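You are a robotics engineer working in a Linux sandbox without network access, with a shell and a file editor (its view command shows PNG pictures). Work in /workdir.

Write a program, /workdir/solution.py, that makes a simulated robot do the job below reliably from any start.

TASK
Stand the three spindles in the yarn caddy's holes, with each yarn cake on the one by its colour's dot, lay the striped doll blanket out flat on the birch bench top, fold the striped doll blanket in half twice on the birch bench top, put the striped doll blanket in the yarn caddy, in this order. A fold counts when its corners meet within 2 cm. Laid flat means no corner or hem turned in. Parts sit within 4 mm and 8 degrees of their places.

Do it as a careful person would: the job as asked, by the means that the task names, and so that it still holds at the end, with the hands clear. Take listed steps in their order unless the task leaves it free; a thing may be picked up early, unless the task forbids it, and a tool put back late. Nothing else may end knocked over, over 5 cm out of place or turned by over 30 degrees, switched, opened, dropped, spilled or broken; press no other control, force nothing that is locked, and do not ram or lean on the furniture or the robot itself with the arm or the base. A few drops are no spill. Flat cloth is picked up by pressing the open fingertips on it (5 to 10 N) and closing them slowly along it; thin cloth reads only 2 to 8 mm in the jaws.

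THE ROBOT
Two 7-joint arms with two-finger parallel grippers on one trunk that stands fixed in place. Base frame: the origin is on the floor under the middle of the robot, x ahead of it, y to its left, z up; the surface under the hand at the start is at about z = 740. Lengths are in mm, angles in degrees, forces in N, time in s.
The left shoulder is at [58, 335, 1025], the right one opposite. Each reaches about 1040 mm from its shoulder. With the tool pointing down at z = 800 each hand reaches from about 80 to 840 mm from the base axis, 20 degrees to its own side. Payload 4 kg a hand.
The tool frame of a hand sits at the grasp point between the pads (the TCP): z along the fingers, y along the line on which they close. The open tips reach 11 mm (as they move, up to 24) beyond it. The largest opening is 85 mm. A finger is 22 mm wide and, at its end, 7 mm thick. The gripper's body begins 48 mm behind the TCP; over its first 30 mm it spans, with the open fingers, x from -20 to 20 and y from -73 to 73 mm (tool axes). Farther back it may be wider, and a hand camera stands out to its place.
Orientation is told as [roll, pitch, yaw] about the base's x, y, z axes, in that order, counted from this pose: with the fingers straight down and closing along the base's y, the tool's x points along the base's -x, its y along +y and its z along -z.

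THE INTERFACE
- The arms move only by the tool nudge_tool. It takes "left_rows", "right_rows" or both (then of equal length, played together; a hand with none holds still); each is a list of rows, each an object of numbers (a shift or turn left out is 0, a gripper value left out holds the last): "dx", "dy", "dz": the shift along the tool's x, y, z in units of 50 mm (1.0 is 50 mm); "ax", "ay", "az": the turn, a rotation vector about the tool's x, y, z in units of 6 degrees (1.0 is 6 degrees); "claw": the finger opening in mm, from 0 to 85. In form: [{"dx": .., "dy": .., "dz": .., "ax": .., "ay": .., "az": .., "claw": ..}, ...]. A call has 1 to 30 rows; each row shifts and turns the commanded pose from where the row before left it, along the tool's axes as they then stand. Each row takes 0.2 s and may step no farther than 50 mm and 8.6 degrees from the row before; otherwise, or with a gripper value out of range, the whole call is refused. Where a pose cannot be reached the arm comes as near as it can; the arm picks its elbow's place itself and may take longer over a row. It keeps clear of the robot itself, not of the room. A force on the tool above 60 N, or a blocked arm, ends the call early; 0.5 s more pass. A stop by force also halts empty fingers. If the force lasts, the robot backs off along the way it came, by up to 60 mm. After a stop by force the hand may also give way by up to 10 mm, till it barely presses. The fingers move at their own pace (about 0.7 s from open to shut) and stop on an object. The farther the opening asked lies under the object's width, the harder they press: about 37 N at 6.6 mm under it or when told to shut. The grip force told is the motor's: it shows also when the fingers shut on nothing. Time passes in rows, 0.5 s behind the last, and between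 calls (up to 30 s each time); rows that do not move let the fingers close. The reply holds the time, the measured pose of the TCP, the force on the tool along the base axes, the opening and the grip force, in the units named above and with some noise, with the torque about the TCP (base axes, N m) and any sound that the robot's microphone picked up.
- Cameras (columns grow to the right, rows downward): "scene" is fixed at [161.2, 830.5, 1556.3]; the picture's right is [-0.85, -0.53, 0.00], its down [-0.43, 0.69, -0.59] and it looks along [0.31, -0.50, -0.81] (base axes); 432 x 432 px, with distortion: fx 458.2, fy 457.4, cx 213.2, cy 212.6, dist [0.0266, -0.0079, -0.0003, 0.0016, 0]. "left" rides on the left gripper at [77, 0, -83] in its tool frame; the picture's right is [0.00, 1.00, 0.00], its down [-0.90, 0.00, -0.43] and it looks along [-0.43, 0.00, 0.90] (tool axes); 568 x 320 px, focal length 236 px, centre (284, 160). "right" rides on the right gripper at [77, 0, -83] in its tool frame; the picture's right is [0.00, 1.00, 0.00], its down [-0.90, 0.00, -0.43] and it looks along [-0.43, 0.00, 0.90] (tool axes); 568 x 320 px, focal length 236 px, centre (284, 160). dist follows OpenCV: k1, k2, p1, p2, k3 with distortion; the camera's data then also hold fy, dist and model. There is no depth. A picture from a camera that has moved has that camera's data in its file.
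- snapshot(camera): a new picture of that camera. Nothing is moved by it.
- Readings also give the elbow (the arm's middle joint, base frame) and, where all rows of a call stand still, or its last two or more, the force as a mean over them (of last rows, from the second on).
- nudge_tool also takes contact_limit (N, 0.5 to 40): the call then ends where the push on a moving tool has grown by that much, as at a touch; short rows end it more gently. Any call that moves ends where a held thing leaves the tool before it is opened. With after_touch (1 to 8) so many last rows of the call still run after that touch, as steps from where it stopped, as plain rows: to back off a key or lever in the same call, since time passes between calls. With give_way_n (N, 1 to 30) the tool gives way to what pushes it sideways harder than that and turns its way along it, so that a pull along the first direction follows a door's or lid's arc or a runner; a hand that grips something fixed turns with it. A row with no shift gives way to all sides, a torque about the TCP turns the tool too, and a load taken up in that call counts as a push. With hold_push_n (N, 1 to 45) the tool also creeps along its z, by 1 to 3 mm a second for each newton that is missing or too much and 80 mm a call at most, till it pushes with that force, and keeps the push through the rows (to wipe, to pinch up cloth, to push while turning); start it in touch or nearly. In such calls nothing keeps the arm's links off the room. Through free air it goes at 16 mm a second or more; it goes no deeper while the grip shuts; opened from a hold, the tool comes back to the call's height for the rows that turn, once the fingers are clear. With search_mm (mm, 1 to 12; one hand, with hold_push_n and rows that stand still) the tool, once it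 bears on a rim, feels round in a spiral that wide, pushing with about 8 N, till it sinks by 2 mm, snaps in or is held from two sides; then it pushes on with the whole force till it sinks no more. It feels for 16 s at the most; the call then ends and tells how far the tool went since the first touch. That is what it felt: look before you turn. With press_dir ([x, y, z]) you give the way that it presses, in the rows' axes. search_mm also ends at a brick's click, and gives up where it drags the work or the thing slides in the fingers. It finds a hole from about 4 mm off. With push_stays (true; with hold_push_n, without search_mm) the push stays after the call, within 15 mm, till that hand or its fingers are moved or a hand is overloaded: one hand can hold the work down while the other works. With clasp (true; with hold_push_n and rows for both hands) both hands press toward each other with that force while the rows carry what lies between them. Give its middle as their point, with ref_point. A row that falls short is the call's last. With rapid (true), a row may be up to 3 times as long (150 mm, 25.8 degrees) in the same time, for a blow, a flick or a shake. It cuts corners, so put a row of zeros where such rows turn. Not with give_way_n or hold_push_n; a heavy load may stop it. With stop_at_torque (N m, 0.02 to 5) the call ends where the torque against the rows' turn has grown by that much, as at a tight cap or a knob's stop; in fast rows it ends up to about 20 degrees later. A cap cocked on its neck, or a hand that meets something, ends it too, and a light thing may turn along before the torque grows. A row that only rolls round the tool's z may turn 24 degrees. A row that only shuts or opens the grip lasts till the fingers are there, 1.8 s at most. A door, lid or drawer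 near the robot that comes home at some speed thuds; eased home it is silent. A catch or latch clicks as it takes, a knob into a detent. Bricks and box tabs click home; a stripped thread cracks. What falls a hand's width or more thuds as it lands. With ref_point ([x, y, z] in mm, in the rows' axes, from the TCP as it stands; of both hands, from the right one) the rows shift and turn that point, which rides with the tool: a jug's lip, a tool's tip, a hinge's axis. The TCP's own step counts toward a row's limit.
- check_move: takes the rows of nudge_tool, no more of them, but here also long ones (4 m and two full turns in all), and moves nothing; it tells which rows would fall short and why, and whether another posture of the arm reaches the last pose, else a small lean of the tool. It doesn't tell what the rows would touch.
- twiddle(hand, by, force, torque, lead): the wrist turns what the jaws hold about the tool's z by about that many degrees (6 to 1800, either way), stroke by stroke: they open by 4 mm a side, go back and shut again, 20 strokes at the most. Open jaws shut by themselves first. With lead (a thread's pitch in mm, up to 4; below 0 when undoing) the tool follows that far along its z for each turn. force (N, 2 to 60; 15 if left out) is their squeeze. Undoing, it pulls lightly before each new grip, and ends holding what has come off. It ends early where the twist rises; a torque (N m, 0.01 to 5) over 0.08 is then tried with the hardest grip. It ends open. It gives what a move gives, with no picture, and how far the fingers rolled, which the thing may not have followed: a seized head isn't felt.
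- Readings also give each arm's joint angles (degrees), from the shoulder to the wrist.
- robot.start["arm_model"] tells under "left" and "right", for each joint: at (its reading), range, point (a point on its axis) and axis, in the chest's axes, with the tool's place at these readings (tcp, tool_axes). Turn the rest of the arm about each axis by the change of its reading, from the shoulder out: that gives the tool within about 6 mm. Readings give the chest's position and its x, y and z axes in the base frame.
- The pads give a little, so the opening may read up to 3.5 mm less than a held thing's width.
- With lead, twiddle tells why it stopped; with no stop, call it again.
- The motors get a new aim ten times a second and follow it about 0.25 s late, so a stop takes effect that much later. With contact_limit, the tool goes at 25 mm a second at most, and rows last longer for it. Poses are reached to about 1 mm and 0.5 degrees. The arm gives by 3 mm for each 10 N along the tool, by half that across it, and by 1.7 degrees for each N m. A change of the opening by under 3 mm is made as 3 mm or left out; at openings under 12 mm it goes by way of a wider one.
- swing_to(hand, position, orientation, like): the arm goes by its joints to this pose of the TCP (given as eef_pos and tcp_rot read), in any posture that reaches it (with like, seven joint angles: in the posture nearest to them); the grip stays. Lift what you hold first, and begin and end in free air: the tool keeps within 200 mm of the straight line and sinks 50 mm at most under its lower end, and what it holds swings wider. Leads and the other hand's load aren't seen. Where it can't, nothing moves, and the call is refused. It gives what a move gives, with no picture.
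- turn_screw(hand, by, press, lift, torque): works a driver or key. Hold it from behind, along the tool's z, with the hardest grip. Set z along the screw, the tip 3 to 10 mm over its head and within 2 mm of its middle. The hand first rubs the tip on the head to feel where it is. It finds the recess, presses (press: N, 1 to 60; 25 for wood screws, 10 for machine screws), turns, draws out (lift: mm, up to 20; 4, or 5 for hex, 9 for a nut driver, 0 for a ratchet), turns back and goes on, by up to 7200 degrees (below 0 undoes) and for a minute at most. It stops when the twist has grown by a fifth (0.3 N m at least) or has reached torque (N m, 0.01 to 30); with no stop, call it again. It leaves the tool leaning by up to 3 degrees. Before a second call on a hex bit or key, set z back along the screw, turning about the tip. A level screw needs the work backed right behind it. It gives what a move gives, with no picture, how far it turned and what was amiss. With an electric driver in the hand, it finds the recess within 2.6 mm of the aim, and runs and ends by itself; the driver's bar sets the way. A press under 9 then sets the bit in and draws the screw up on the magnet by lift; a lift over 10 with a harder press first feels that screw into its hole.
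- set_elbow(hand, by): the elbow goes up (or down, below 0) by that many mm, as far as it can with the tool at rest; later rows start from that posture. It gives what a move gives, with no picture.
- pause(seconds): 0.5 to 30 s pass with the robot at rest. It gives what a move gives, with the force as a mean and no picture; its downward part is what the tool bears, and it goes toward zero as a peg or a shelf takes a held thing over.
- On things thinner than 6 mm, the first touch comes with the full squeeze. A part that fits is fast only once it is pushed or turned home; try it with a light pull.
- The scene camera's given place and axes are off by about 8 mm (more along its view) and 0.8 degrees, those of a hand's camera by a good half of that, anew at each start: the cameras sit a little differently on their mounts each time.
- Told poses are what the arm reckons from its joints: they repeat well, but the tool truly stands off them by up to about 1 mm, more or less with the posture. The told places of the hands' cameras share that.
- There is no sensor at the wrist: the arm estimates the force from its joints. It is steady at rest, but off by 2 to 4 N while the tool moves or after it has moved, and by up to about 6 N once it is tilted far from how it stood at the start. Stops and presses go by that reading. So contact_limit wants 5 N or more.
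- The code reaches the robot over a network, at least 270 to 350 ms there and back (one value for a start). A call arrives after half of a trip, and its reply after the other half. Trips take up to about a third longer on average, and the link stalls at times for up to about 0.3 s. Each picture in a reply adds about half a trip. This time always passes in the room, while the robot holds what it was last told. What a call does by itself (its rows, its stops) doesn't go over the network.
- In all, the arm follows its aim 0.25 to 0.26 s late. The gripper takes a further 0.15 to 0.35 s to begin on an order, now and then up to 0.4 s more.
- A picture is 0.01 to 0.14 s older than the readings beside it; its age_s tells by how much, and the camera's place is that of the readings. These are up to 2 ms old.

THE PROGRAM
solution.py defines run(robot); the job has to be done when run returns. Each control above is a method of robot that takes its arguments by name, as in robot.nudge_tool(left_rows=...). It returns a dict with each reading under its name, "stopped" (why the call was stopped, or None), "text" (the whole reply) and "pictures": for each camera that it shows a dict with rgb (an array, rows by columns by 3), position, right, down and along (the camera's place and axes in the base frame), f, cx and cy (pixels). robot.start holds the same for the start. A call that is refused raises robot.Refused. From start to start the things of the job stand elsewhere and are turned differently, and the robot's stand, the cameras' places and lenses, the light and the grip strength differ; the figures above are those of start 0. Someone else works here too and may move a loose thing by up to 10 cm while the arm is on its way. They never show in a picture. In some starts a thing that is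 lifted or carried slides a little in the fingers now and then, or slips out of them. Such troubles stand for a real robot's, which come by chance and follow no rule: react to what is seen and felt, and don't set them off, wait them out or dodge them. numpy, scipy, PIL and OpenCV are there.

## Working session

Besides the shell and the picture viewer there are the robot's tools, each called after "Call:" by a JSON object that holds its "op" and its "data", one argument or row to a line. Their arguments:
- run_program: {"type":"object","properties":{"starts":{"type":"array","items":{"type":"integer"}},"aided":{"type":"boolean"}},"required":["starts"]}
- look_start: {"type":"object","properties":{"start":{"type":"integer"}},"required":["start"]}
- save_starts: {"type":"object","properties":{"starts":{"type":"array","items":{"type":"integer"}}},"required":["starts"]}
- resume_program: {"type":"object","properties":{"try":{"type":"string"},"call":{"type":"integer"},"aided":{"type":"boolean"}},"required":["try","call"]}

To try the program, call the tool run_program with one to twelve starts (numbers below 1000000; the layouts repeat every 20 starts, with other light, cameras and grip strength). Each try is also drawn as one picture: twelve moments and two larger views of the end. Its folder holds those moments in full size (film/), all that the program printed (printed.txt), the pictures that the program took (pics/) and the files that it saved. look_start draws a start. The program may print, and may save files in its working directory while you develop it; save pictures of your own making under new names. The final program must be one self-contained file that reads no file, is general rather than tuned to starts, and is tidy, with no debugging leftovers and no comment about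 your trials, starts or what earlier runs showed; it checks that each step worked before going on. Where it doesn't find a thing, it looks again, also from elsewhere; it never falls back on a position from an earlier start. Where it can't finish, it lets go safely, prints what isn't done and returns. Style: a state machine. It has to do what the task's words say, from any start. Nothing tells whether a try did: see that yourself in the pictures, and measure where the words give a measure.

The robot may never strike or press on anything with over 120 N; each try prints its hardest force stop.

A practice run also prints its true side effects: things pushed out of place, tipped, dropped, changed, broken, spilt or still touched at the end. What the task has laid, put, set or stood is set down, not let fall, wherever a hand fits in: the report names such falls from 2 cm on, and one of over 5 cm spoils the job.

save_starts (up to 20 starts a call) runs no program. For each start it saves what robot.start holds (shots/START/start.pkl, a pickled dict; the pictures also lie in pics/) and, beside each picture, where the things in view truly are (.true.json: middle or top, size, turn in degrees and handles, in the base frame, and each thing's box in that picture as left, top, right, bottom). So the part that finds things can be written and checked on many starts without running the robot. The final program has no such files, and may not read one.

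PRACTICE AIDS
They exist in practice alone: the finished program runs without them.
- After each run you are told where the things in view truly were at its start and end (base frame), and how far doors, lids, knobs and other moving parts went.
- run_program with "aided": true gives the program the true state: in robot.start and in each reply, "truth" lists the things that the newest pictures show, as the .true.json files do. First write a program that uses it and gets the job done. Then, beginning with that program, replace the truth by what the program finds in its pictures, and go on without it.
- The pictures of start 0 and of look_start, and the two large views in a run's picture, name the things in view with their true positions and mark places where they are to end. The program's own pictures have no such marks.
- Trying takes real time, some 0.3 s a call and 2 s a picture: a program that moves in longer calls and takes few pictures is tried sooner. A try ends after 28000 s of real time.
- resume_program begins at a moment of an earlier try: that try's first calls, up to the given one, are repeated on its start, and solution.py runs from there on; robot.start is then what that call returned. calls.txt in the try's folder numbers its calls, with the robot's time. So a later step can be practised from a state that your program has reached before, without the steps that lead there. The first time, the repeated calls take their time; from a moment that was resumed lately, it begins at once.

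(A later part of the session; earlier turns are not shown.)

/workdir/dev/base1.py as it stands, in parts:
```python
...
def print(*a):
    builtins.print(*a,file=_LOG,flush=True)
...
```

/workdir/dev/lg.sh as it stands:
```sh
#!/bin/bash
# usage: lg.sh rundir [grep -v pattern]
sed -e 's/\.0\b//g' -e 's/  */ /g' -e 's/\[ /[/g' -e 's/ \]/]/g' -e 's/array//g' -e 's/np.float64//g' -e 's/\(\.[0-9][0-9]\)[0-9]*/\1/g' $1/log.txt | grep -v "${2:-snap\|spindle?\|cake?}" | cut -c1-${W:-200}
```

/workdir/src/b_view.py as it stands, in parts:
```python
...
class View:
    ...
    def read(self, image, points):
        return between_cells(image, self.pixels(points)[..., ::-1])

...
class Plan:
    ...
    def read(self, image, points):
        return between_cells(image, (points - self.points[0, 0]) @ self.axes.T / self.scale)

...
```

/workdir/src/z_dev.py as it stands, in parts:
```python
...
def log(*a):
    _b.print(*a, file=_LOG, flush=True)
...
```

Call:
{"op": "run_program", "data": {
  "starts": [0,2,4,6,7,9,12,14,15,16,18,19],
  "aided": true
}}

```text
start 0: the program ran to its end; ended at 257 s after 106 calls; force stops 0; side effects: none; picture: runs/024_start0/film.png
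truly, at the start (base frame, mm): caddy spindle middle [491.0, 494.0, 752.0], turned 91.0 degrees; yarn cake middle [397.0, 552.0, 766.0], turned -89.0 degrees; caddy spindle middle [490.0, 554.0, 752.0], turned 91.0 degrees; yarn cake middle [395.0, 632.0, 766.0], turned -89.0 degrees; caddy spindle middle [489.0, 614.0, 752.0], turned 91.0 degrees; yarn cake middle [398.0, 472.0, 766.0], turned -89.0 degrees; striped doll blanket middle [447.0, 171.0, 765.0], its own corners [[462.0, 152.0, 743.0], [462.0, 260.0, 743.0], [402.0, 236.0, 758.0], [377.0, 44.0, 743.0]], 26% lying open; birch bench top top [635.0, 455.0, 740.0], turned -90.0 degrees; yarn caddy top [446.0, 553.0, 746.0], turned 91.0 degrees; yarn caddy middle [402.0, 552.0, 756.0], turned 91.0 degrees; orange jumper middle [663.0, -137.0, 769.0], its own corners (two of the hem, then the upper outer ends) [[769.0, -144.0, 744.0], [565.0, -207.0, 743.0], [609.0, -148.0, 743.0], [660.0, -86.0, 743.0]], the middle of its top edge [694.0, -191.0, 741.0], 17% lying open
truly, at the end (base frame, mm): caddy spindle middle [491.0, 494.0, 752.0], turned 91.0 degrees; yarn cake middle [397.0, 552.0, 766.0], turned -89.0 degrees; caddy spindle middle [490.0, 554.0, 752.0], turned 91.0 degrees; yarn cake middle [395.0, 632.0, 766.0], turned -89.0 degrees; caddy spindle middle [489.0, 614.0, 752.0], turned 91.0 degrees; yarn cake middle [398.0, 472.0, 766.0], turned -89.0 degrees; striped doll blanket middle [430.0, 56.0, 754.0], its own corners [[387.0, -6.0, 742.0], [366.0, -16.0, 753.0], [366.0, -28.0, 746.0], [362.0, -21.0, 743.0]], 26% lying open; birch bench top top [635.0, 455.0, 740.0], turned -90.0 degrees; yarn caddy top [446.0, 553.0, 746.0], turned 91.0 degrees

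start 2: the program ran to its end; ended at 265 s after 107 calls; force stops 0; side effects: none; picture: runs/024_start2/film.png
truly, at the start (base frame, mm): caddy spindle middle [598.0, 674.0, 752.0], turned 156.0 degrees; yarn cake middle [505.0, 614.0, 766.0], turned -24.0 degrees; caddy spindle middle [543.0, 699.0, 752.0], turned 156.0 degrees; yarn cake middle [432.0, 647.0, 766.0], turned -24.0 degrees; caddy spindle middle [489.0, 724.0, 752.0], turned 156.0 degrees; yarn cake middle [578.0, 581.0, 766.0], turned -24.0 degrees; striped doll blanket middle [447.0, 171.0, 765.0], its own corners [[462.0, 152.0, 743.0], [462.0, 260.0, 743.0], [402.0, 236.0, 758.0], [377.0, 44.0, 743.0]], 26% lying open; birch bench top top [635.0, 455.0, 740.0], turned -90.0 degrees; yarn caddy top [525.0, 658.0, 746.0], turned 156.0 degrees; yarn caddy middle [507.0, 618.0, 756.0], turned 156.0 degrees
truly, at the end (base frame, mm): caddy spindle middle [598.0, 674.0, 752.0], turned 156.0 degrees; yarn cake middle [505.0, 614.0, 766.0], turned -24.0 degrees; caddy spindle middle [543.0, 699.0, 752.0], turned 156.0 degrees; yarn cake middle [432.0, 647.0, 766.0], turned -24.0 degrees; caddy spindle middle [489.0, 724.0, 752.0], turned 156.0 degrees; yarn cake middle [578.0, 581.0, 766.0], turned -24.0 degrees; striped doll blanket middle [414.0, 76.0, 756.0], its own corners [[362.0, 26.0, 743.0], [346.0, 18.0, 743.0], [351.0, 5.0, 744.0], [366.0, 45.0, 742.0]], 24% lying open; birch bench top top [635.0, 455.0, 740.0], turned -90.0 degrees; yarn caddy top [525.0, 658.0, 746.0], turned 156.0 degrees

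start 4: the program ran to its end; ended at 251 s after 105 calls; force stops 0; side effects: none; picture: runs/024_start4/film.png
truly, at the start (base frame, mm): caddy spindle middle [650.0, 542.0, 752.0], turned 125.0 degrees; yarn cake middle [539.0, 538.0, 766.0], turned -55.0 degrees; caddy spindle middle [616.0, 591.0, 752.0], turned 125.0 degrees; yarn cake middle [493.0, 604.0, 766.0], turned -55.0 degrees; caddy spindle middle [582.0, 641.0, 752.0], turned 125.0 degrees; yarn cake middle [584.0, 472.0, 766.0], turned -55.0 degrees; striped doll blanket middle [497.0, 121.0, 765.0], its own corners [[512.0, 102.0, 743.0], [512.0, 210.0, 743.0], [452.0, 186.0, 758.0], [427.0, -6.0, 743.0]], 26% lying open; birch bench top top [685.0, 405.0, 740.0], turned -90.0 degrees; yarn caddy top [579.0, 566.0, 746.0], turned 125.0 degrees; yarn caddy middle [543.0, 541.0, 756.0], turned 125.0 degrees
truly, at the end (base frame, mm): caddy spindle middle [650.0, 542.0, 752.0], turned 125.0 degrees; yarn cake middle [539.0, 538.0, 766.0], turned -55.0 degrees; caddy spindle middle [616.0, 591.0, 752.0], turned 125.0 degrees; yarn cake middle [493.0, 604.0, 766.0], turned -55.0 degrees; caddy spindle middle [582.0, 641.0, 752.0], turned 125.0 degrees; yarn cake middle [584.0, 472.0, 766.0], turned -55.0 degrees; striped doll blanket middle [419.0, 9.0, 754.0], its own corners [[321.0, -43.0, 743.0], [347.0, -54.0, 751.0], [345.0, -29.0, 765.0], [390.0, -6.0, 742.0]], 26% lying open; birch bench top top [685.0, 405.0, 740.0], turned -90.0 degrees; yarn caddy top [579.0, 566.0, 746.0], turned 125.0 degrees

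start 6: the program ran to its end; ended at 216 s after 91 calls; force stops 0; side effects: none; picture: runs/024_start6/film.png
truly, at the start (base frame, mm): caddy spindle middle [526.0, 688.0, 752.0], turned 163.0 degrees; yarn cake middle [441.0, 616.0, 766.0], turned -17.0 degrees; caddy spindle middle [469.0, 706.0, 752.0], turned 163.0 degrees; yarn cake middle [365.0, 640.0, 766.0], turned -17.0 degrees; caddy spindle middle [412.0, 723.0, 752.0], turned 163.0 degrees; yarn cake middle [518.0, 593.0, 766.0], turned -17.0 degrees; striped doll blanket middle [447.0, 171.0, 765.0], its own corners [[462.0, 152.0, 743.0], [462.0, 260.0, 743.0], [402.0, 236.0, 758.0], [377.0, 44.0, 743.0]], 26% lying open; birch bench top top [635.0, 455.0, 740.0], turned -90.0 degrees; yarn caddy top [456.0, 663.0, 746.0], turned 163.0 degrees; yarn caddy middle [443.0, 621.0, 756.0], turned 163.0 degrees; orange jumper middle [663.0, -137.0, 769.0], its own corners (two of the hem, then the upper outer ends) [[769.0, -144.0, 744.0], [565.0, -207.0, 743.0], [609.0, -148.0, 743.0], [660.0, -86.0, 743.0]], the middle of its top edge [694.0, -191.0, 741.0], 17% lying open
truly, at the end (base frame, mm): caddy spindle middle [526.0, 688.0, 752.0], turned 163.0 degrees; yarn cake middle [441.0, 616.0, 766.0], turned -17.0 degrees; caddy spindle middle [469.0, 706.0, 752.0], turned 163.0 degrees; yarn cake middle [365.0, 640.0, 766.0], turned -17.0 degrees; caddy spindle middle [412.0, 723.0, 752.0], turned 163.0 degrees; yarn cake middle [518.0, 593.0, 766.0], turned -17.0 degrees; striped doll blanket middle [444.0, 51.0, 753.0], its own corners [[389.0, -1.0, 743.0], [351.0, 6.0, 748.0], [362.0, -19.0, 744.0], [367.0, -5.0, 743.0]], 26% lying open; birch bench top top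 [635.0, 455.0, 740.0], turned -90.0 degrees

start 7: the program ran to its end; ended at 271 s after 110 calls; force stops 0; side effects: none; picture: runs/024_start7/film.png
truly, at the start (base frame, mm): caddy spindle middle [519.0, 712.0, 752.0], turned -158.0 degrees; yarn cake middle [499.0, 603.0, 766.0], turned 22.0 degrees; caddy spindle middle [463.0, 689.0, 752.0], turned -158.0 degrees; yarn cake middle [425.0, 572.0, 766.0], turned 22.0 degrees; caddy spindle middle [408.0, 666.0, 752.0], turned -158.0 degrees; yarn cake middle [573.0, 633.0, 766.0], turned 22.0 degrees; striped doll blanket middle [447.0, 171.0, 765.0], its own corners [[462.0, 152.0, 743.0], [462.0, 260.0, 743.0], [402.0, 236.0, 758.0], [377.0, 44.0, 743.0]], 26% lying open; birch bench top top [635.0, 455.0, 740.0], turned -90.0 degrees; yarn caddy top [480.0, 648.0, 746.0], turned -158.0 degrees; yarn caddy middle [497.0, 607.0, 756.0], turned -158.0 degrees; orange jumper middle [663.0, -137.0, 769.0], its own corners (two of the hem, then the upper outer ends) [[769.0, -144.0, 744.0], [565.0, -207.0, 743.0], [609.0, -148.0, 743.0], [660.0, -86.0, 743.0]], the middle of its top edge [694.0, -191.0, 741.0], 17% lying open
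truly, at the end (base frame, mm): caddy spindle middle [519.0, 712.0, 752.0], turned -158.0 degrees; yarn cake middle [499.0, 603.0, 766.0], turned 22.0 degrees; caddy spindle middle [463.0, 689.0, 752.0], turned -158.0 degrees; yarn cake middle [425.0, 572.0, 766.0], turned 22.0 degrees; caddy spindle middle [408.0, 666.0, 752.0], turned -158.0 degrees; yarn cake middle [573.0, 633.0, 766.0], turned 22.0 degrees; striped doll blanket middle [423.0, 72.0, 755.0], its own corners [[352.0, 17.0, 743.0], [346.0, 24.0, 774.0], [350.0, 8.0, 755.0], [345.0, 6.0, 749.0]], 24% lying open; birch bench top top [635.0, 455.0, 740.0], turned -90.0 degrees; yarn caddy top [480.0, 648.0, 746.0], turned -158.0 degrees

start 9: the program ran to its end; ended at 305 s after 112 calls; force stops 0; side effects: none; picture: runs/024_start9/film.png
truly, at the start (base frame, mm): caddy spindle middle [399.0, 497.0, 752.0], turned -175.0 degrees; yarn cake middle [346.0, 399.0, 766.0], turned 5.0 degrees; caddy spindle middle [339.0, 492.0, 752.0], turned -175.0 degrees; yarn cake middle [267.0, 392.0, 766.0], turned 5.0 degrees; caddy spindle middle [279.0, 487.0, 752.0], turned -175.0 degrees; yarn cake middle [426.0, 406.0, 766.0], turned 5.0 degrees; striped doll blanket middle [397.0, -30.0, 765.0], its own corners [[412.0, -49.0, 743.0], [412.0, 60.0, 743.0], [352.0, 36.0, 758.0], [327.0, -156.0, 743.0]], 26% lying open; birch bench top top [585.0, 255.0, 740.0], turned -90.0 degrees; yarn caddy top [342.0, 448.0, 746.0], turned -175.0 degrees; yarn caddy middle [346.0, 404.0, 756.0], turned -175.0 degrees
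truly, at the end (base frame, mm): caddy spindle middle [399.0, 497.0, 752.0], turned -175.0 degrees; yarn cake middle [346.0, 399.0, 766.0], turned 5.0 degrees; caddy spindle middle [339.0, 492.0, 752.0], turned -175.0 degrees; yarn cake middle [267.0, 392.0, 766.0], turned 5.0 degrees; caddy spindle middle [279.0, 487.0, 752.0], turned -175.0 degrees; yarn cake middle [426.0, 406.0, 766.0], turned 5.0 degrees; striped doll blanket middle [419.0, 41.0, 746.0], its own corners [[344.0, -96.0, 743.0], [337.0, 182.0, 743.0], [331.0, 171.0, 751.0], [347.0, -105.0, 754.0]], 52% lying open; birch bench top top [585.0, 255.0, 740.0], turned -90.0 degrees; yarn caddy top [342.0, 448.0, 746.0], turned -175.0 degrees; yarn caddy middle [346.0, 404.0, 756.0], turned -175.0 degrees; orange jumper middle [613.0, -337.0, 769.0], its own corners (two of the hem, then the upper outer ends) [[719.0, -344.0, 744.0], [515.0, -408.0, 743.0], [559.0, -348.0, 743.0], [610.0, -286.0, 743.0]], the middle of its top edge [644.0, -392.0, 741.0], 17% lying open

start 12: the program ran to its end; ended at 269 s after 102 calls; force stops 0; side effects: none; picture: runs/024_start12/film.png
truly, at the start (base frame, mm): caddy spindle middle [380.0, 419.0, 752.0], turned 31.0 degrees; yarn cake middle [382.0, 530.0, 766.0], turned -149.0 degrees; caddy spindle middle [431.0, 450.0, 752.0], turned 31.0 degrees; yarn cake middle [451.0, 572.0, 766.0], turned -149.0 degrees; caddy spindle middle [482.0, 482.0, 752.0], turned 31.0 degrees; yarn cake middle [314.0, 489.0, 766.0], turned -149.0 degrees; striped doll blanket middle [397.0, 170.0, 765.0], its own corners [[412.0, 151.0, 743.0], [412.0, 260.0, 743.0], [352.0, 236.0, 758.0], [327.0, 44.0, 743.0]], 26% lying open; birch bench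 top top [585.0, 455.0, 740.0], turned -90.0 degrees; yarn caddy top [408.0, 488.0, 746.0], turned 31.0 degrees; yarn caddy middle [385.0, 526.0, 756.0], turned 31.0 degrees; orange jumper middle [613.0, -137.0, 769.0], its own corners (two of the hem, then the upper outer ends) [[719.0, -144.0, 744.0], [515.0, -208.0, 743.0], [559.0, -148.0, 743.0], [610.0, -86.0, 743.0]], the middle of its top edge [644.0, -192.0, 741.0], 17% lying open
truly, at the end (base frame, mm): caddy spindle middle [380.0, 419.0, 752.0], turned 31.0 degrees; yarn cake middle [382.0, 530.0, 766.0], turned -149.0 degrees; caddy spindle middle [431.0, 450.0, 752.0], turned 31.0 degrees; yarn cake middle [451.0, 572.0, 766.0], turned -149.0 degrees; caddy spindle middle [482.0, 482.0, 752.0], turned 31.0 degrees; yarn cake middle [314.0, 489.0, 766.0], turned -149.0 degrees; striped doll blanket middle [412.0, 52.0, 764.0], its own corners [[396.0, -2.0, 743.0], [366.0, -12.0, 755.0], [379.0, -21.0, 743.0], [382.0, -12.0, 748.0]], 18% lying open; birch bench top top [585.0, 455.0, 740.0], turned -90.0 degrees; yarn caddy top [408.0, 488.0, 746.0], turned 31.0 degrees; orange jumper middle [613.0, -137.0, 769.0], its own corners (two of the hem, then the upper outer ends) [[719.0, -144.0, 744.0], [515.0, -208.0, 743.0], [559.0, -148.0, 743.0], [610.0, -86.0, 743.0]], the middle of its top edge [644.0, -192.0, 741.0], 17% lying open

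start 14: the program ran to its end; ended at 214 s after 94 calls; force stops 0; side effects: none; picture: runs/024_start14/film.png
truly, at the start (base frame, mm): caddy spindle middle [377.0, 404.0, 752.0], turned -15.0 degrees; yarn cake middle [459.0, 479.0, 766.0], turned 165.0 degrees; caddy spindle middle [435.0, 389.0, 752.0], turned -15.0 degrees; yarn cake middle [536.0, 458.0, 766.0], turned 165.0 degrees; caddy spindle middle [493.0, 373.0, 752.0], turned -15.0 degrees; yarn cake middle [382.0, 500.0, 766.0], turned 165.0 degrees; striped doll blanket middle [397.0, 120.0, 765.0], its own corners [[412.0, 101.0, 743.0], [412.0, 210.0, 743.0], [352.0, 186.0, 758.0], [327.0, -6.0, 743.0]], 26% lying open; birch bench top top [585.0, 405.0, 740.0], turned -90.0 degrees; yarn caddy top [446.0, 432.0, 746.0], turned -15.0 degrees; yarn caddy middle [458.0, 474.0, 756.0], turned -15.0 degrees; orange jumper middle [613.0, -187.0, 769.0], its own corners (two of the hem, then the upper outer ends) [[719.0, -194.0, 744.0], [515.0, -258.0, 743.0], [559.0, -198.0, 743.0], [610.0, -136.0, 743.0]], the middle of its top edge [644.0, -242.0, 741.0], 17% lying open
truly, at the end (base frame, mm): caddy spindle middle [377.0, 404.0, 752.0], turned -15.0 degrees; yarn cake middle [459.0, 479.0, 766.0], turned 165.0 degrees; caddy spindle middle [435.0, 389.0, 752.0], turned -15.0 degrees; yarn cake middle [536.0, 458.0, 766.0], turned 165.0 degrees; caddy spindle middle [493.0, 373.0, 752.0], turned -15.0 degrees; yarn cake middle [382.0, 500.0, 766.0], turned 165.0 degrees; striped doll blanket middle [421.0, 0.0, 755.0], its own corners [[356.0, -20.0, 742.0], [346.0, -53.0, 769.0], [351.0, -69.0, 759.0], [363.0, -77.0, 757.0]], 24% lying open; birch bench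 top top [585.0, 405.0, 740.0], turned -90.0 degrees; yarn caddy top [446.0, 432.0, 746.0], turned -15.0 degrees; orange jumper middle [613.0, -187.0, 769.0], its own corners (two of the hem, then the upper outer ends) [[719.0, -194.0, 744.0], [515.0, -258.0, 743.0], [559.0, -198.0, 743.0], [610.0, -136.0, 743.0]], the middle of its top edge [644.0, -242.0, 741.0], 17% lying open

start 15: the program ran to its end; ended at 289 s after 121 calls; force stops 0; side effects: none; picture: runs/024_start15/film.png
truly, at the start (base frame, mm): caddy spindle middle [578.0, 523.0, 752.0], turned 166.0 degrees; yarn cake middle [497.0, 447.0, 766.0], turned -14.0 degrees; caddy spindle middle [520.0, 538.0, 752.0], turned 166.0 degrees; yarn cake middle [419.0, 467.0, 766.0], turned -14.0 degrees; caddy spindle middle [462.0, 553.0, 752.0], turned 166.0 degrees; yarn cake middle [574.0, 427.0, 766.0], turned -14.0 degrees; striped doll blanket middle [397.0, 21.0, 765.0], its own corners [[412.0, 2.0, 743.0], [412.0, 110.0, 743.0], [352.0, 86.0, 758.0], [327.0, -106.0, 743.0]], 26% lying open; birch bench top top [585.0, 305.0, 740.0], turned -90.0 degrees; yarn caddy top [509.0, 495.0, 746.0], turned 166.0 degrees; yarn caddy middle [498.0, 452.0, 756.0], turned 166.0 degrees; orange jumper middle [613.0, -287.0, 769.0], its own corners (two of the hem, then the upper outer ends) [[719.0, -294.0, 744.0], [515.0, -357.0, 743.0], [559.0, -298.0, 743.0], [610.0, -236.0, 743.0]], the middle of its top edge [644.0, -341.0, 741.0], 17% lying open
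truly, at the end (base frame, mm): caddy spindle middle [578.0, 523.0, 752.0], turned 166.0 degrees; yarn cake middle [497.0, 447.0, 766.0], turned -14.0 degrees; caddy spindle middle [520.0, 538.0, 752.0], turned 166.0 degrees; yarn cake middle [419.0, 467.0, 766.0], turned -14.0 degrees; caddy spindle middle [462.0, 553.0, 752.0], turned 166.0 degrees; yarn cake middle [574.0, 427.0, 766.0], turned -14.0 degrees; striped doll blanket middle [420.0, -18.0, 752.0], its own corners [[358.0, -89.0, 746.0], [348.0, -103.0, 743.0], [344.0, -88.0, 752.0], [346.0, -79.0, 743.0]], 27% lying open; birch bench top top [585.0, 305.0, 740.0], turned -90.0 degrees; orange jumper middle [613.0, -287.0, 769.0], its own corners (two of the hem, then the upper outer ends) [[719.0, -294.0, 744.0], [515.0, -357.0, 743.0], [559.0, -298.0, 743.0], [610.0, -236.0, 743.0]], the middle of its top edge [644.0, -341.0, 741.0], 17% lying open

start 16: the program ran to its end; ended at 245 s after 107 calls; force stops 0; side effects: none; picture: runs/024_start16/film.png
truly, at the start (base frame, mm): caddy spindle middle [521.0, 395.0, 752.0], turned 57.0 degrees; yarn cake middle [475.0, 496.0, 766.0], turned -123.0 degrees; caddy spindle middle [553.0, 445.0, 752.0], turned 57.0 degrees; yarn cake middle [518.0, 563.0, 766.0], turned -123.0 degrees; caddy spindle middle [586.0, 496.0, 752.0], turned 57.0 degrees; yarn cake middle [431.0, 429.0, 766.0], turned -123.0 degrees; striped doll blanket middle [397.0, 121.0, 765.0], its own corners [[412.0, 102.0, 743.0], [412.0, 210.0, 743.0], [352.0, 186.0, 758.0], [327.0, -6.0, 743.0]], 26% lying open; birch bench top top [585.0, 405.0, 740.0], turned -90.0 degrees; yarn caddy top [516.0, 469.0, 746.0], turned 57.0 degrees; yarn caddy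 middle [479.0, 493.0, 756.0], turned 57.0 degrees; orange jumper middle [613.0, -187.0, 769.0], its own corners (two of the hem, then the upper outer ends) [[719.0, -194.0, 744.0], [515.0, -257.0, 743.0], [559.0, -198.0, 743.0], [610.0, -136.0, 743.0]], the middle of its top edge [644.0, -241.0, 741.0], 17% lying open
truly, at the end (base frame, mm): caddy spindle middle [521.0, 395.0, 752.0], turned 57.0 degrees; yarn cake middle [475.0, 496.0, 766.0], turned -123.0 degrees; caddy spindle middle [553.0, 445.0, 752.0], turned 57.0 degrees; yarn cake middle [518.0, 563.0, 766.0], turned -123.0 degrees; caddy spindle middle [586.0, 496.0, 752.0], turned 57.0 degrees; yarn cake middle [431.0, 429.0, 766.0], turned -123.0 degrees; striped doll blanket middle [423.0, -19.0, 756.0], its own corners [[416.0, -43.0, 743.0], [346.0, -62.0, 756.0], [345.0, -84.0, 747.0], [349.0, -89.0, 743.0]], 24% lying open; birch bench top top [585.0, 405.0, 740.0], turned -90.0 degrees; yarn caddy top [516.0, 469.0, 746.0], turned 57.0 degrees; orange jumper middle [613.0, -187.0, 769.0], its own corners (two of the hem, then the upper outer ends) [[719.0, -194.0, 744.0], [515.0, -257.0, 743.0], [559.0, -198.0, 743.0], [610.0, -136.0, 743.0]], the middle of its top edge [644.0, -241.0, 741.0], 17% lying open

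start 18: the program ran to its end; ended at 216 s after 93 calls; force stops 0; side effects: none; picture: runs/024_start18/film.png
truly, at the start (base frame, mm): caddy spindle middle [351.0, 485.0, 752.0], turned -90.0 degrees; yarn cake middle [445.0, 425.0, 766.0], turned 90.0 degrees; caddy spindle middle [351.0, 425.0, 752.0], turned -90.0 degrees; yarn cake middle [445.0, 345.0, 766.0], turned 90.0 degrees; caddy spindle middle [351.0, 365.0, 752.0], turned -90.0 degrees; yarn cake middle [445.0, 505.0, 766.0], turned 90.0 degrees; striped doll blanket middle [447.0, 20.0, 765.0], its own corners [[462.0, 1.0, 743.0], [462.0, 110.0, 743.0], [402.0, 86.0, 758.0], [377.0, -106.0, 743.0]], 26% lying open; birch bench top top [635.0, 305.0, 740.0], turned -90.0 degrees; yarn caddy top [396.0, 425.0, 746.0], turned -90.0 degrees; yarn caddy middle [440.0, 425.0, 756.0], turned -90.0 degrees
truly, at the end (base frame, mm): caddy spindle middle [351.0, 485.0, 752.0], turned -90.0 degrees; yarn cake middle [445.0, 425.0, 766.0], turned 90.0 degrees; caddy spindle middle [351.0, 425.0, 752.0], turned -90.0 degrees; yarn cake middle [445.0, 345.0, 766.0], turned 90.0 degrees; caddy spindle middle [351.0, 365.0, 752.0], turned -90.0 degrees; yarn cake middle [445.0, 505.0, 766.0], turned 90.0 degrees; striped doll blanket middle [436.0, -14.0, 753.0], its own corners [[362.0, -45.0, 743.0], [365.0, -67.0, 760.0], [352.0, -83.0, 749.0], [355.0, -80.0, 745.0]], 27% lying open; birch bench top top [635.0, 305.0, 740.0], turned -90.0 degrees; yarn caddy top [396.0, 425.0, 746.0], turned -90.0 degrees

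start 19: the program ran to its end; ended at 213 s after 85 calls; force stops 0; side effects: none; picture: runs/024_start19/film.png
truly, at the start (base frame, mm): caddy spindle middle [351.0, 535.0, 752.0], turned -90.0 degrees; yarn cake middle [445.0, 475.0, 766.0], turned 90.0 degrees; caddy spindle middle [351.0, 475.0, 752.0], turned -90.0 degrees; yarn cake middle [445.0, 395.0, 766.0], turned 90.0 degrees; caddy spindle middle [351.0, 415.0, 752.0], turned -90.0 degrees; yarn cake middle [445.0, 555.0, 766.0], turned 90.0 degrees; striped doll blanket middle [447.0, 70.0, 765.0], its own corners [[462.0, 51.0, 743.0], [462.0, 160.0, 743.0], [402.0, 136.0, 758.0], [377.0, -56.0, 743.0]], 26% lying open; birch bench top top [635.0, 355.0, 740.0], turned -90.0 degrees; yarn caddy top [396.0, 475.0, 746.0], turned -90.0 degrees; yarn caddy middle [440.0, 475.0, 756.0], turned -90.0 degrees
truly, at the end (base frame, mm): caddy spindle middle [351.0, 535.0, 752.0], turned -90.0 degrees; yarn cake middle [445.0, 475.0, 766.0], turned 90.0 degrees; caddy spindle middle [351.0, 475.0, 752.0], turned -90.0 degrees; yarn cake middle [445.0, 395.0, 766.0], turned 90.0 degrees; caddy spindle middle [351.0, 415.0, 752.0], turned -90.0 degrees; yarn cake middle [445.0, 555.0, 766.0], turned 90.0 degrees; striped doll blanket middle [414.0, -53.0, 758.0], its own corners [[340.0, -50.0, 749.0], [344.0, -115.0, 760.0], [333.0, -99.0, 743.0], [339.0, -50.0, 743.0]], 22% lying open; birch bench top top [635.0, 355.0, 740.0], turned -90.0 degrees; yarn caddy top [396.0, 475.0, 746.0], turned -90.0 degrees
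```

```bash
cd /workdir; for s in 0 15 2 4 14 6 18 7 12 19 16; do echo "= $s"; grep "REL\|SETBACK\|OPEN" runs/024_start$s/log.txt | grep -v carried | awk '/^OPEN/{o=o" "$2; next} /before/{if(!b){print; b=1}; next} {print $0, o; o=""}' | sed 's/, /,/g'; done; for s in 0 2 4 6 7 9 12 14 15 16 18 19; do echo -n "$s: "; grep STATE runs/024_start$s/log.txt | grep -v survey | awk '{printf "%s ", $2}'; echo; done
```

```text
= 0
REL hemmid before [[14,-1,3],[4,-2,7],[0,-2,12],[9,9,18]] 19.1/14.0
REL hemmid after [[17,13,2],[5,4,3],[1,4,7],[13,8,17]] 19.4/18.7  12.0 11.7
REL hemmid after [[7,29,2],[-2,9,3],[-5,9,8],[8,9,14]] 24.6/23.9  12.5 11.7
REL hemmid after [[16,36,2],[3,9,3],[-4,11,6],[8,13,13]] 31.4/31.1  12.0 11.7
= 15
REL hemmid before [[18,1,3],[13,2,7],[-2,-1,8],[10,6,18]] 20.7/20.1
REL hemmid after [[16,8,3],[12,6,7],[-1,-4,3],[12,-2,14]] 21.5/21.5  11.5 11.3
REL hemmid after [[21,-1,3],[10,13,6],[-5,4,4],[10,2,14]] 26.5/26.5  12.9 12.0
REL hemmid after [[22,4,3],[12,15,6],[-2,4,3],[13,1,12]] 24.1/24.1  12.0 11.3
= 2
REL hem100 before [[17,1,3],[7,4,7],[0,-1,11],[7,12,19]] 21.2/17.1
REL hem100 after [[17,8,3],[8,15,7],[-2,6,9],[10,9,18]] 20.0/19.0  13.7 11.5
REL hem100 after [[36,10,6],[28,8,3],[15,-4,7],[20,-2,27]] 28.7/24.6  13.7 12.3
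REL hem100 after [[59,27,2],[41,19,3],[36,2,3],[22,4,4]] 42.7/42.6  12.9 11.2
= 4
REL crease2 before [[13,3,3],[5,4,7],[2,0,12],[11,13,20]] 19.7/15.5
REL crease2 after [[65,42,2],[10,-6,3],[11,3,8],[25,6,22]] 73.3/73.3  11.5 9.9
REL crease2 after [[56,61,2],[16,-9,3],[7,12,7],[25,12,23]] 80.2/80.2  9.9 9.9
REL crease2 after [[58,60,2],[12,-7,3],[5,19,11],[29,16,25]] 81.0/81.0  10.4 9.9
= 14
REL crease2 before [[7,-1,3],[-1,-2,8],[-2,0,14],[10,6,20]] 18.5/13.6
REL crease2 after [[52,31,2],[-3,22,3],[-2,9,3],[11,7,15]] 59.1/59.1  12.0 11.1
REL crease2 after [[55,15,2],[-5,18,5],[0,7,6],[13,2,22]] 60.1/60.0  11.7 11.1
REL crease2 after [[47,15,2],[-10,19,17],[-2,7,19],[15,3,29]] 59.1/57.2  12.0 11.1
= 6
REL crease1 before [[16,5,3],[10,1,7],[-2,3,10],[12,4,21]] 19.5/18.1
REL crease1 after [[21,23,3],[12,23,7],[1,11,6],[23,7,16]] 24.4/22.7  11.5 10.8
REL crease1 after [[24,44,3],[19,21,3],[4,24,4],[27,7,5]] 37.4/37.4  11.2 11.2
REL crease1 after [[20,41,3],[14,19,3],[-1,15,4],[22,2,8]] 38.9/38.5  13.5 13.2
= 18
REL crease1 before [[7,2,3],[-3,-2,8],[-3,-1,13],[7,16,19]] 23.0/20.2
REL crease1 after [[14,14,3],[-1,12,7],[-3,12,12],[12,24,19]] 21.4/19.2  12.4 12.0
REL crease1 after [[17,4,3],[-1,6,6],[-4,9,10],[11,21,18]] 23.5/21.7  12.4 11.6
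REL crease1 after [[40,17,3],[5,9,5],[2,6,9],[18,19,20]] 40.0/39.6  10.8 10.0
= 7
REL closed before [[12,1,3],[4,0,8],[-2,-2,13],[8,12,19]] 20.0/16.4
REL closed after [[23,31,3],[5,32,7],[3,17,3],[17,24,19]] 23.9/23.9  10.8 10.4
REL closed after [[8,20,3],[-3,13,9],[-1,18,15],[15,14,34]] 32.3/18.0  10.8 10.4
SETBACK the blanket has been moved 
REL closed after [[10,6,3],[-1,0,9],[1,5,15],[17,0,34]] 32.3/18.0 
= 12
REL midN before [[10,-3,3],[-1,-4,9],[0,-5,14],[4,12,18]] 21.7/16.9
REL midN after [[8,62,3],[-4,55,10],[2,41,3],[6,28,15]] 36.4/34.4  20.0 18.4
REL midN after [[7,38,3],[-5,33,9],[-3,10,3],[9,-2,16]] 42.4/40.4  28.4 23.6
REL midN after [[12,29,3],[4,14,8],[-5,11,3],[6,-2,15]] 33.1/30.8  27.2 24.4
= 19
REL midU before [[13,2,3],[3,-2,7],[0,-2,12],[9,12,20]] 20.2/16.9
REL midU after [[59,5,8],[55,3,3],[-3,1,3],[6,13,12]] 62.3/62.1  14.5 13.5
REL midU after [[57,4,10],[56,1,3],[-16,-5,3],[-7,7,12]] 73.7/73.4  20.8 18.5
REL midU after [[66,6,9],[66,5,3],[17,2,3],[2,14,20]] 67.6/65.4  21.4 20.5
= 16
REL side120 before [[12,0,3],[4,-1,8],[0,0,13],[11,2,18]] 15.6/12.0
REL side120 after [[32,57,2],[5,3,3],[7,0,7],[22,4,18]] 63.0/62.8  12.3 11.7
REL side120 after [[21,59,3],[-10,8,3],[-5,5,8],[15,5,19]] 60.6/60.4  14.1 13.5
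REL side120 after [[37,73,3],[-11,7,3],[-6,3,7],[16,3,16]] 82.1/82.0  14.4 13.5
0: spread spread fold_once fold_twice 
2: spread spread fold_once fold_twice 
4: spread spread fold_once fold_twice 
6: spread fold_once fold_twice 
7: spread spread spread fold_once fold_twice 
9: spread spread fold_once spread spread spread fold_once 
12: spread spread fold_once fold_twice 
14: spread fold_once fold_twice 
15: spread spread spread fold_once fold_twice 
16: spread spread fold_once fold_twice 
18: spread fold_once fold_twice 
19: spread fold_once fold_twice 
```

```bash
cd /workdir; W=150 dev/lg.sh runs/024_start9 '^ #\|moved?' | grep -v "^caddy\|STATE survey\|^survey\|lane" | cut -c1-150 | head -24; for s in 0 2 4 7 12 15 16; do echo = $s;  W=150 dev/lg.sh runs/024_start$s '^ #\|moved?' | grep "shape 1\|^CLOTH \[" | sed -n '2,3p' ; done; grep -A7 "STATE fold_twice" runs/024_start0/log.txt | cut -c1-130
```

```text
CLOTH [[412, -49, 743], [412, 60, 743], [352, 36, 758], [327, -156, 743]] open 0.26 top 812 spread 232.1/232.1
STATE spread
 hold [('left', ([327.9, 2.8]), 58), ('right', ([316.9, -144.8]), -54)] 155
CLOTH [[339, -92, 743], [392, 170, 743], [683, 170, 744], [678, -104, 743]] open 0.95 top 764 spread 432.4/432.4
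 shape 1 across [336.6 309.4 338.9] along [268.9 272.3 274.3] cut [2.3 2. 1.9 2.8] filled 0.82
STATE spread
 hold [('right', ([677.5, -58.3]), -93), ('left', ([682.3, 127.5]), 89)] 186
CLOTH [[349, -99, 743], [343, 180, 743], [675, 186, 743], [685, -87, 743]] open 1 top 747 spread 433.9/433.9
 shape 1 across [334.5 334. 336.8] along [272. 277.4 278.4] cut [2.8 2.4 2.5 2.5] filled 0.84
SHAPE 1 [[684, -87], [677, 184], [349, -98], [343, 179]]
STATE fold_once
CLOTH [[352, -98, 743], [349, 181, 743], [394, 173, 756], [412, -102, 754]] open 0.49 top 769 spread 290.1/289.9
 shape 2 across [155.4 151. 165.3] along [279.3 285.4 289.2] cut [2.3 1.8 13.6 3.2] filled 0.77
STATE spread
 hold [('right', ([508., -58.]), -87), ('left', ([501.6, 141.7]), 92)] 200
CLOTH [[527, -94, 743], [504, 183, 743], [491, 182, 746], [504, -95, 749]] open 0.52 top 756 spread 278.4/278.3
STATE spread
 hold [('left', ([493.5, 138.6]), -268), ('right', ([502.5, -54.]), -85)] 193
CLOTH [[457, 21, 758], [656, 188, 753], [693, 188, 743], [680, -89, 747]] open 0.57 top 783 spread 289.5/289.1
STATE spread
 hold [('right', ([683.3, -45.7]), -95), ('left', ([691.1, 144.8]), 91)] 191
CLOTH [[341, -95, 743], [335, 183, 743], [669, 187, 743], [678, -83, 743]] open 1 top 749 spread 434.1/434.1
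 shape 1 across [335. 334.1 338.1] along [270.8 276.2 277.4] cut [2.6 2.7 2.8 2.] filled 0.86
SHAPE 1 [[676, -83], [669, 188], [341, -94], [335, 182]]
= 0
CLOTH [[340, 10, 743], [363, 257, 743], [697, 246, 745], [672, -24, 748]] open 0.95 top 766 spread 428/428
 shape 1 across [333.3 331.6 335.2] along [253.2 268.4 275.] cut [2.9 4.5 1.6 4.1] filled 0.72
= 2
CLOTH [[353, -21, 743], [342, 257, 746], [679, 246, 743], [676, -22, 743]] open 0.98 top 754 spread 435.2/435.2
 shape 1 across [325. 336.4 337.3] along [274.2 266. 276.] cut [4.7 1. 2.8 3.7] filled 0.84
= 4
CLOTH [[356, -64, 743], [348, 213, 746], [685, 199, 743], [686, -66, 743]] open 0.98 top 753 spread 438.3/438.3
 shape 1 across [332.8 336.5 338.9] along [264.6 275.2 285.1] cut [3.4 3.5 3.7 1.9] filled 0.75
= 7
CLOTH [[351, 17, 743], [371, 102, 759], [654, 245, 764], [684, -16, 760]] open 0.67 top 773 spread 379.8/379.2
 shape 1 across [340.5 294.7 342.5] along [177.6 262.9 262.6] cut [3.3 4.6 1. 4.4] filled 0.54
= 12
CLOTH [[356, -5, 743], [363, 255, 743], [697, 251, 744], [691, -14, 743]] open 0.96 top 759 spread 426.4/426.4
 shape 1 across [333.1 332.3 334.5] along [261.1 264.2 272.7] cut [2.7 1.6 1.8 3.5] filled 0.72
= 15
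CLOTH [[343, -73, 743], [357, 158, 743], [693, 172, 743], [680, -100, 743]] open 0.93 top 766 spread 427.2/427.2
 shape 1 across [334.1 332.4 335.9] along [236.8 267.3 271.8] cut [3. 5.4 1.7 3.] filled 0.69
= 16
CLOTH [[332, -6, 743], [362, 64, 748], [643, 200, 764], [661, -70, 743]] open 0.71 top 772 spread 373.6/373
 shape 1 across [334.9 301.9 342.3] along [174.5 266.2 267.] cut [3. 1.8 2.9 12.1] filled 0.54
STATE fold_twice
   #57 nudge l [410.5 245.7 860.3   2.5  -0.1  -0. ] F [0.8 0.  0.6] o 41.6 0 q [  4  23 -12 118   8  40 -24] t154/534  
   #58 snap left
   moved? 21337 23565 0
   #59 nudge l [411.  245.3 785.6   2.4  -0.1   0.2] F [-0.1 -0.8  0.2] o 41.6 0 q [  7  33  -8 122  11  26 -27] t156/538  
   #60 nudge l [411.  243.7 766.2   2.2   0.2  -0.3] F [-1.1 -1.2 11.6] o 42.9 2 q [  8  36  -8 123  12  22 -27] t158/543  
   #61 nudge l [412.9 227.4 769.1   2.4   0.5  -0.2] F [ 0.1  0.6 12.5] o 9.1 37 q [ 11  36  -7 122  11  23 -29] t161/560  
   #62 nudge l [412.9 227.4 769.2   2.4   0.5  -0.2] F [ 0.   0.6 12.4] o 9.1 36 q [ 11  36  -7 122  11  23 -29] t162/567  
```

```bash
cd /workdir; for s in 9 0 2; do echo = $s; grep -m1 -A24 "STATE fold_once" runs/024_start$s/log.txt | grep nudge | tail -12| cut -c1-100 | sed 's/  */ /g'; done; for d in runs/024_start* runs/023_start*; do awk '/^SHAPE 1/{s=$0} /STATE fold_once/{f=1} f&&/^CLOTH \[/{print FILENAME, $0; f=0}' $d/log.txt | sed 's/runs.//; s/.log.txt//; s/open.*//; s/, /,/g'; done
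```

```text
= 9
 #51 nudge l [646.2 170.9 767.7 91.3 -0.1 0.1] F [-0.8 -0.6 4.4] o 4.4 32 q [ 5 59 -21 
 #51 nudge r [655. -75.2 767.1 91.5 -0. 0. ] F [3.3 0.2 1.1] o 4.8 10 q [23 62 0 56 0 62 6
 #52 nudge l [646.1 170.9 767.6 91.3 -0.1 0.2] F [-0.7 -0.6 4.6] o 4.4 41 q [ 5 59 -21 
 #52 nudge r [655. -75.2 767.1 91.5 -0. 0. ] F [3.3 0.4 1.2] o 4.8 10 q [23 62 0 56 0 62 6
 #53 nudge l [386.1 159.3 787.2 91.3 -0. 0.3] F [-1.4 -0.7 1. ] o 4.4 41 q [ 12 35 -21 
 #53 nudge r [393.2 -90. 786.9 91.5 -0.1 0.3] F [ 1.1 -0.3 0.5] o 4.8 10 q [ 35 36 -1 112 
 #54 nudge l [386.2 159.5 787.6 91.4 -0.2 -0.1] F [-0.7 0.9 0.5] o 60.5 0 q [ 12 35 -20 
 #54 nudge r [394.2 -90.5 787.2 91.5 -0.1 0.3] F [ 0.6 -0.2 -0.2] o 60.9 0 q [ 34 36 -1 112 
 #55 nudge l [386.7 158.8 867.8 91.6 -0. 0. ] F [-1.2 -1.2 0.6] o 60.5 0 q [ 7 26 -28 
 #55 nudge r [394.2 -91. 866.7 91.4 0. 0.1] F [-0.5 -1.4 -0.8] o 60.9 0 q [ 34 27 -2 108 
 #56 nudge r [ 331.2 -329.7 1078.3 -0.2 -0.2 0.1] F [ 0.1 1.3 -1.8] o 85.3 0 q [ 18 -6 1
 #57 nudge l [ 303.7 36.4 1129.1 4.2 25. 0.1] F [-1.5 -0.9 0.5] o 85.3 0 q [ 23 4 -4
= 0
 #49 nudge l [641.7 248.1 767.1 90. -0. -0.3] F [1.9 0.5 3.6] o 5.7 6 q [ 3 55 -10 74 
 #49 nudge r [641.2 1. 767.3 89.6 0.1 -0.3] F [ 2.4 -0.1 2.3] o 3.6 37 q [30 65 2 49 -2 6
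 #50 nudge l [641.6 248.1 767.1 90. -0. -0.3] F [1.9 0.5 3.6] o 5.7 6 q [ 3 55 -10 74 
 #50 nudge r [641.3 1. 767.2 89.6 0.1 -0.3] F [ 2.2 -0.1 2.6] o 3.6 37 q [30 65 2 49 -2 6
 #51 nudge l [379.8 241.5 786.7 90. 0.1 -0.1] F [ 1. -0.2 0.9] o 5.2 6 q [ 9 31 -9 1
 #51 nudge r [379.7 -7.9 787.6 89.7 -0. -0.1] F [-0.1 0. -1.9] o 3.6 37 q [ 45 39 0 104 
 #52 nudge l [380.7 241.2 786.9 90.1 0.1 0.1] F [0.1 1.2 0.1] o 60.3 0 q [ 9 31 -9 127
 #52 nudge r [379.4 -7.9 787.3 89.6 -0. 0. ] F [-0.1 -0.1 -1.8] o 60.8 0 q [ 45 39 0 104 
 #53 nudge l [379.9 241.1 866.9 90.1 0.1 0. ] F [ 0.4 -0.2 1. ] o 60.1 0 q [ 5 20 -13 
 #53 nudge r [379.7 -7.8 868.2 89.7 0.1 -0.1] F [ 0.7 0.6 -0.8] o 60.8 0 q [ 46 31 1 100 
 #54 nudge r [ 329.5 -331.8 1079.4 -0.1 0. 0.1] F [ 1. -1. -0.8] o 85.3 0 q [ 24 -7 2
 #55 nudge l [ 294.2 128. 1128.2 -2.3 25.2 0.2] F [-0.3 -0.9 -1. ] o 85.3 0 q [ 22 -14 -2
= 2
 #48 nudge l [650.8 251.2 767.8 90.9 0.1 -0.1] F [ 1.3 -0.1 5.1] o 6.4 6 q [ 14 55 13 72 -
 #48 nudge r [656.6 4.7 767.2 91.1 0.2 -0.3] F [1.1 0.4 5. ] o 5.9 4 q [28 67 -4 43 4 69 60
 #49 nudge l [650.8 251.2 767.8 90.9 0.1 -0.1] F [ 1.3 -0.1 5. ] o 6.4 6 q [ 14 55 13 72 -
 #49 nudge r [656.6 4.7 767.2 91.1 0.2 -0.3] F [1. 0.5 4.9] o 5.9 4 q [28 67 -4 43 4 69 60
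 #50 nudge l [387.4 239.9 787.4 90.9 0.1 0.4] F [-0.5 -1.9 2.1] o 5.6 4 q [ 24 31 12 126 -
 #50 nudge r [393.2 -9.3 786.1 91.1 -0. 0. ] F [0.2 1.6 0.2] o 5.9 4 q [ 40 41 -6 102 7 
 #51 nudge l [387.5 240. 787.8 91. 0.1 0.3] F [-0.6 -1.5 2.1] o 60.5 0 q [ 24 31 12 126 
 #51 nudge r [393. -9.4 786.3 91.1 0.1 0. ] F [ 0. 1. -0.8] o 59.9 0 q [ 39 41 -6 102 
 #52 nudge l [388.2 240.5 867.9 91. 0. 0.1] F [-1.3 -0.3 0.4] o 60.5 0 q [ 28 20 17 122 
 #52 nudge r [392.7 -10. 866.5 91.1 0.1 -0.1] F [ 0.8 1.1 -0.5] o 59.9 0 q [39 32 -6 99 5 4
 #53 nudge r [ 329.3 -331.9 1078.2 -0.3 0.1 0.3] F [ 0.5 0.5 -0.6] o 84.8 0 q [ 15 -6 1
 #54 nudge l [ 303.6 127.3 1129. -1.8 25.1 -0.1] F [-0.7 -0.7 -0.7] o 85.1 0 q [ 55 -12 -
```

```bash
cd /workdir; cat > dev/fs.py <<'E'
import sys,re,json,numpy as np
# fold statistics
for d in sys.argv[1:]:
    L=open(d+'/log.txt').read().split('\n'); st=None
    for l in L:
        if l.startswith('STATE fold'): st=l.split()[1]
        if l.startswith('SETBACK') and st: print(d[5:],st,l[:90]); st=None
        if st and l.startswith('CLOTH') and '[[' in l:
            C=np.array(json.loads(l[l.index('[['):l.index(']]')+2]),float)
            if st=='fold_once':
                o=np.argsort(C[:,1]); s=''
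                for pair in (o[:2],o[2:]):
                    a,b=C[pair][np.argsort(C[pair,2])]; s+=' '+str((b-a).astype(int).tolist())
                print(d[5:],'f1',s,end=' ')
            else:
                C=C[np.argsort(C[:,2])]; print('| f2',(C[1:]-C[0]).astype(int).tolist(),l.split()[-1],end='')
            st=None
    print()
E
python3 dev/fs.py runs/024_start* | sed 's/, /,/g'
```

```text
024_start0 f1  [1,-10,8] [-14,-12,6] | f2 [[0,-10,4],[1,-14,9],[11,-5,15]] 19.3/14.0
024_start12 f1  [0,-11,9] [-16,-14,4] | f2 [[0,-11,6],[-1,-10,11],[15,-5,15]] 21.8/16.8
024_start14 f1  [0,-9,11] [-12,-10,10] | f2 [[-2,-8,5],[0,-9,11],[7,2,17]] 18.5/13.5
024_start15 f1  [3,-5,6] [-10,-8,9] | f2 [[2,-5,4],[-1,-20,5],[6,-8,15]] 20.6/20.0
024_start16 f1  [1,-8,11] [-6,-9,8] | f2 [[-1,-8,5],[0,-12,10],[2,-1,15]] 15.6/12.0
024_start18 f1  [-3,-10,10] [-21,-9,6] | f2 [[-4,-10,5],[-3,-10,10],[14,-1,16]] 22.9/20.1
024_start19 f1  [-3,-10,10] [-18,-12,8] | f2 [[-4,-10,4],[-4,-13,9],[10,-4,17]] 20.1/16.6
024_start2 f1  [4,-10,8] [-15,-14,7] | f2 [[3,-10,4],[-1,-17,8],[11,-9,16]] 21.4/17.0
024_start4 f1  [3,-7,7] [-14,-14,11] | f2 [[2,-8,4],[-2,-11,9],[10,-2,17]] 19.8/15.0
024_start6 f1  [-2,-7,11] [-6,-7,8] | f2 [[-4,-6,4],[-2,-18,7],[-1,-4,18]] 19.4/18.1
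024_start7 f1  [0,-8,11] [-16,-10,7] | f2 [[-1,-8,5],[-3,-13,10],[11,-5,16]] 20.0/16.1
024_start9 f1  [60,-4,11] [45,-8,13] 
```

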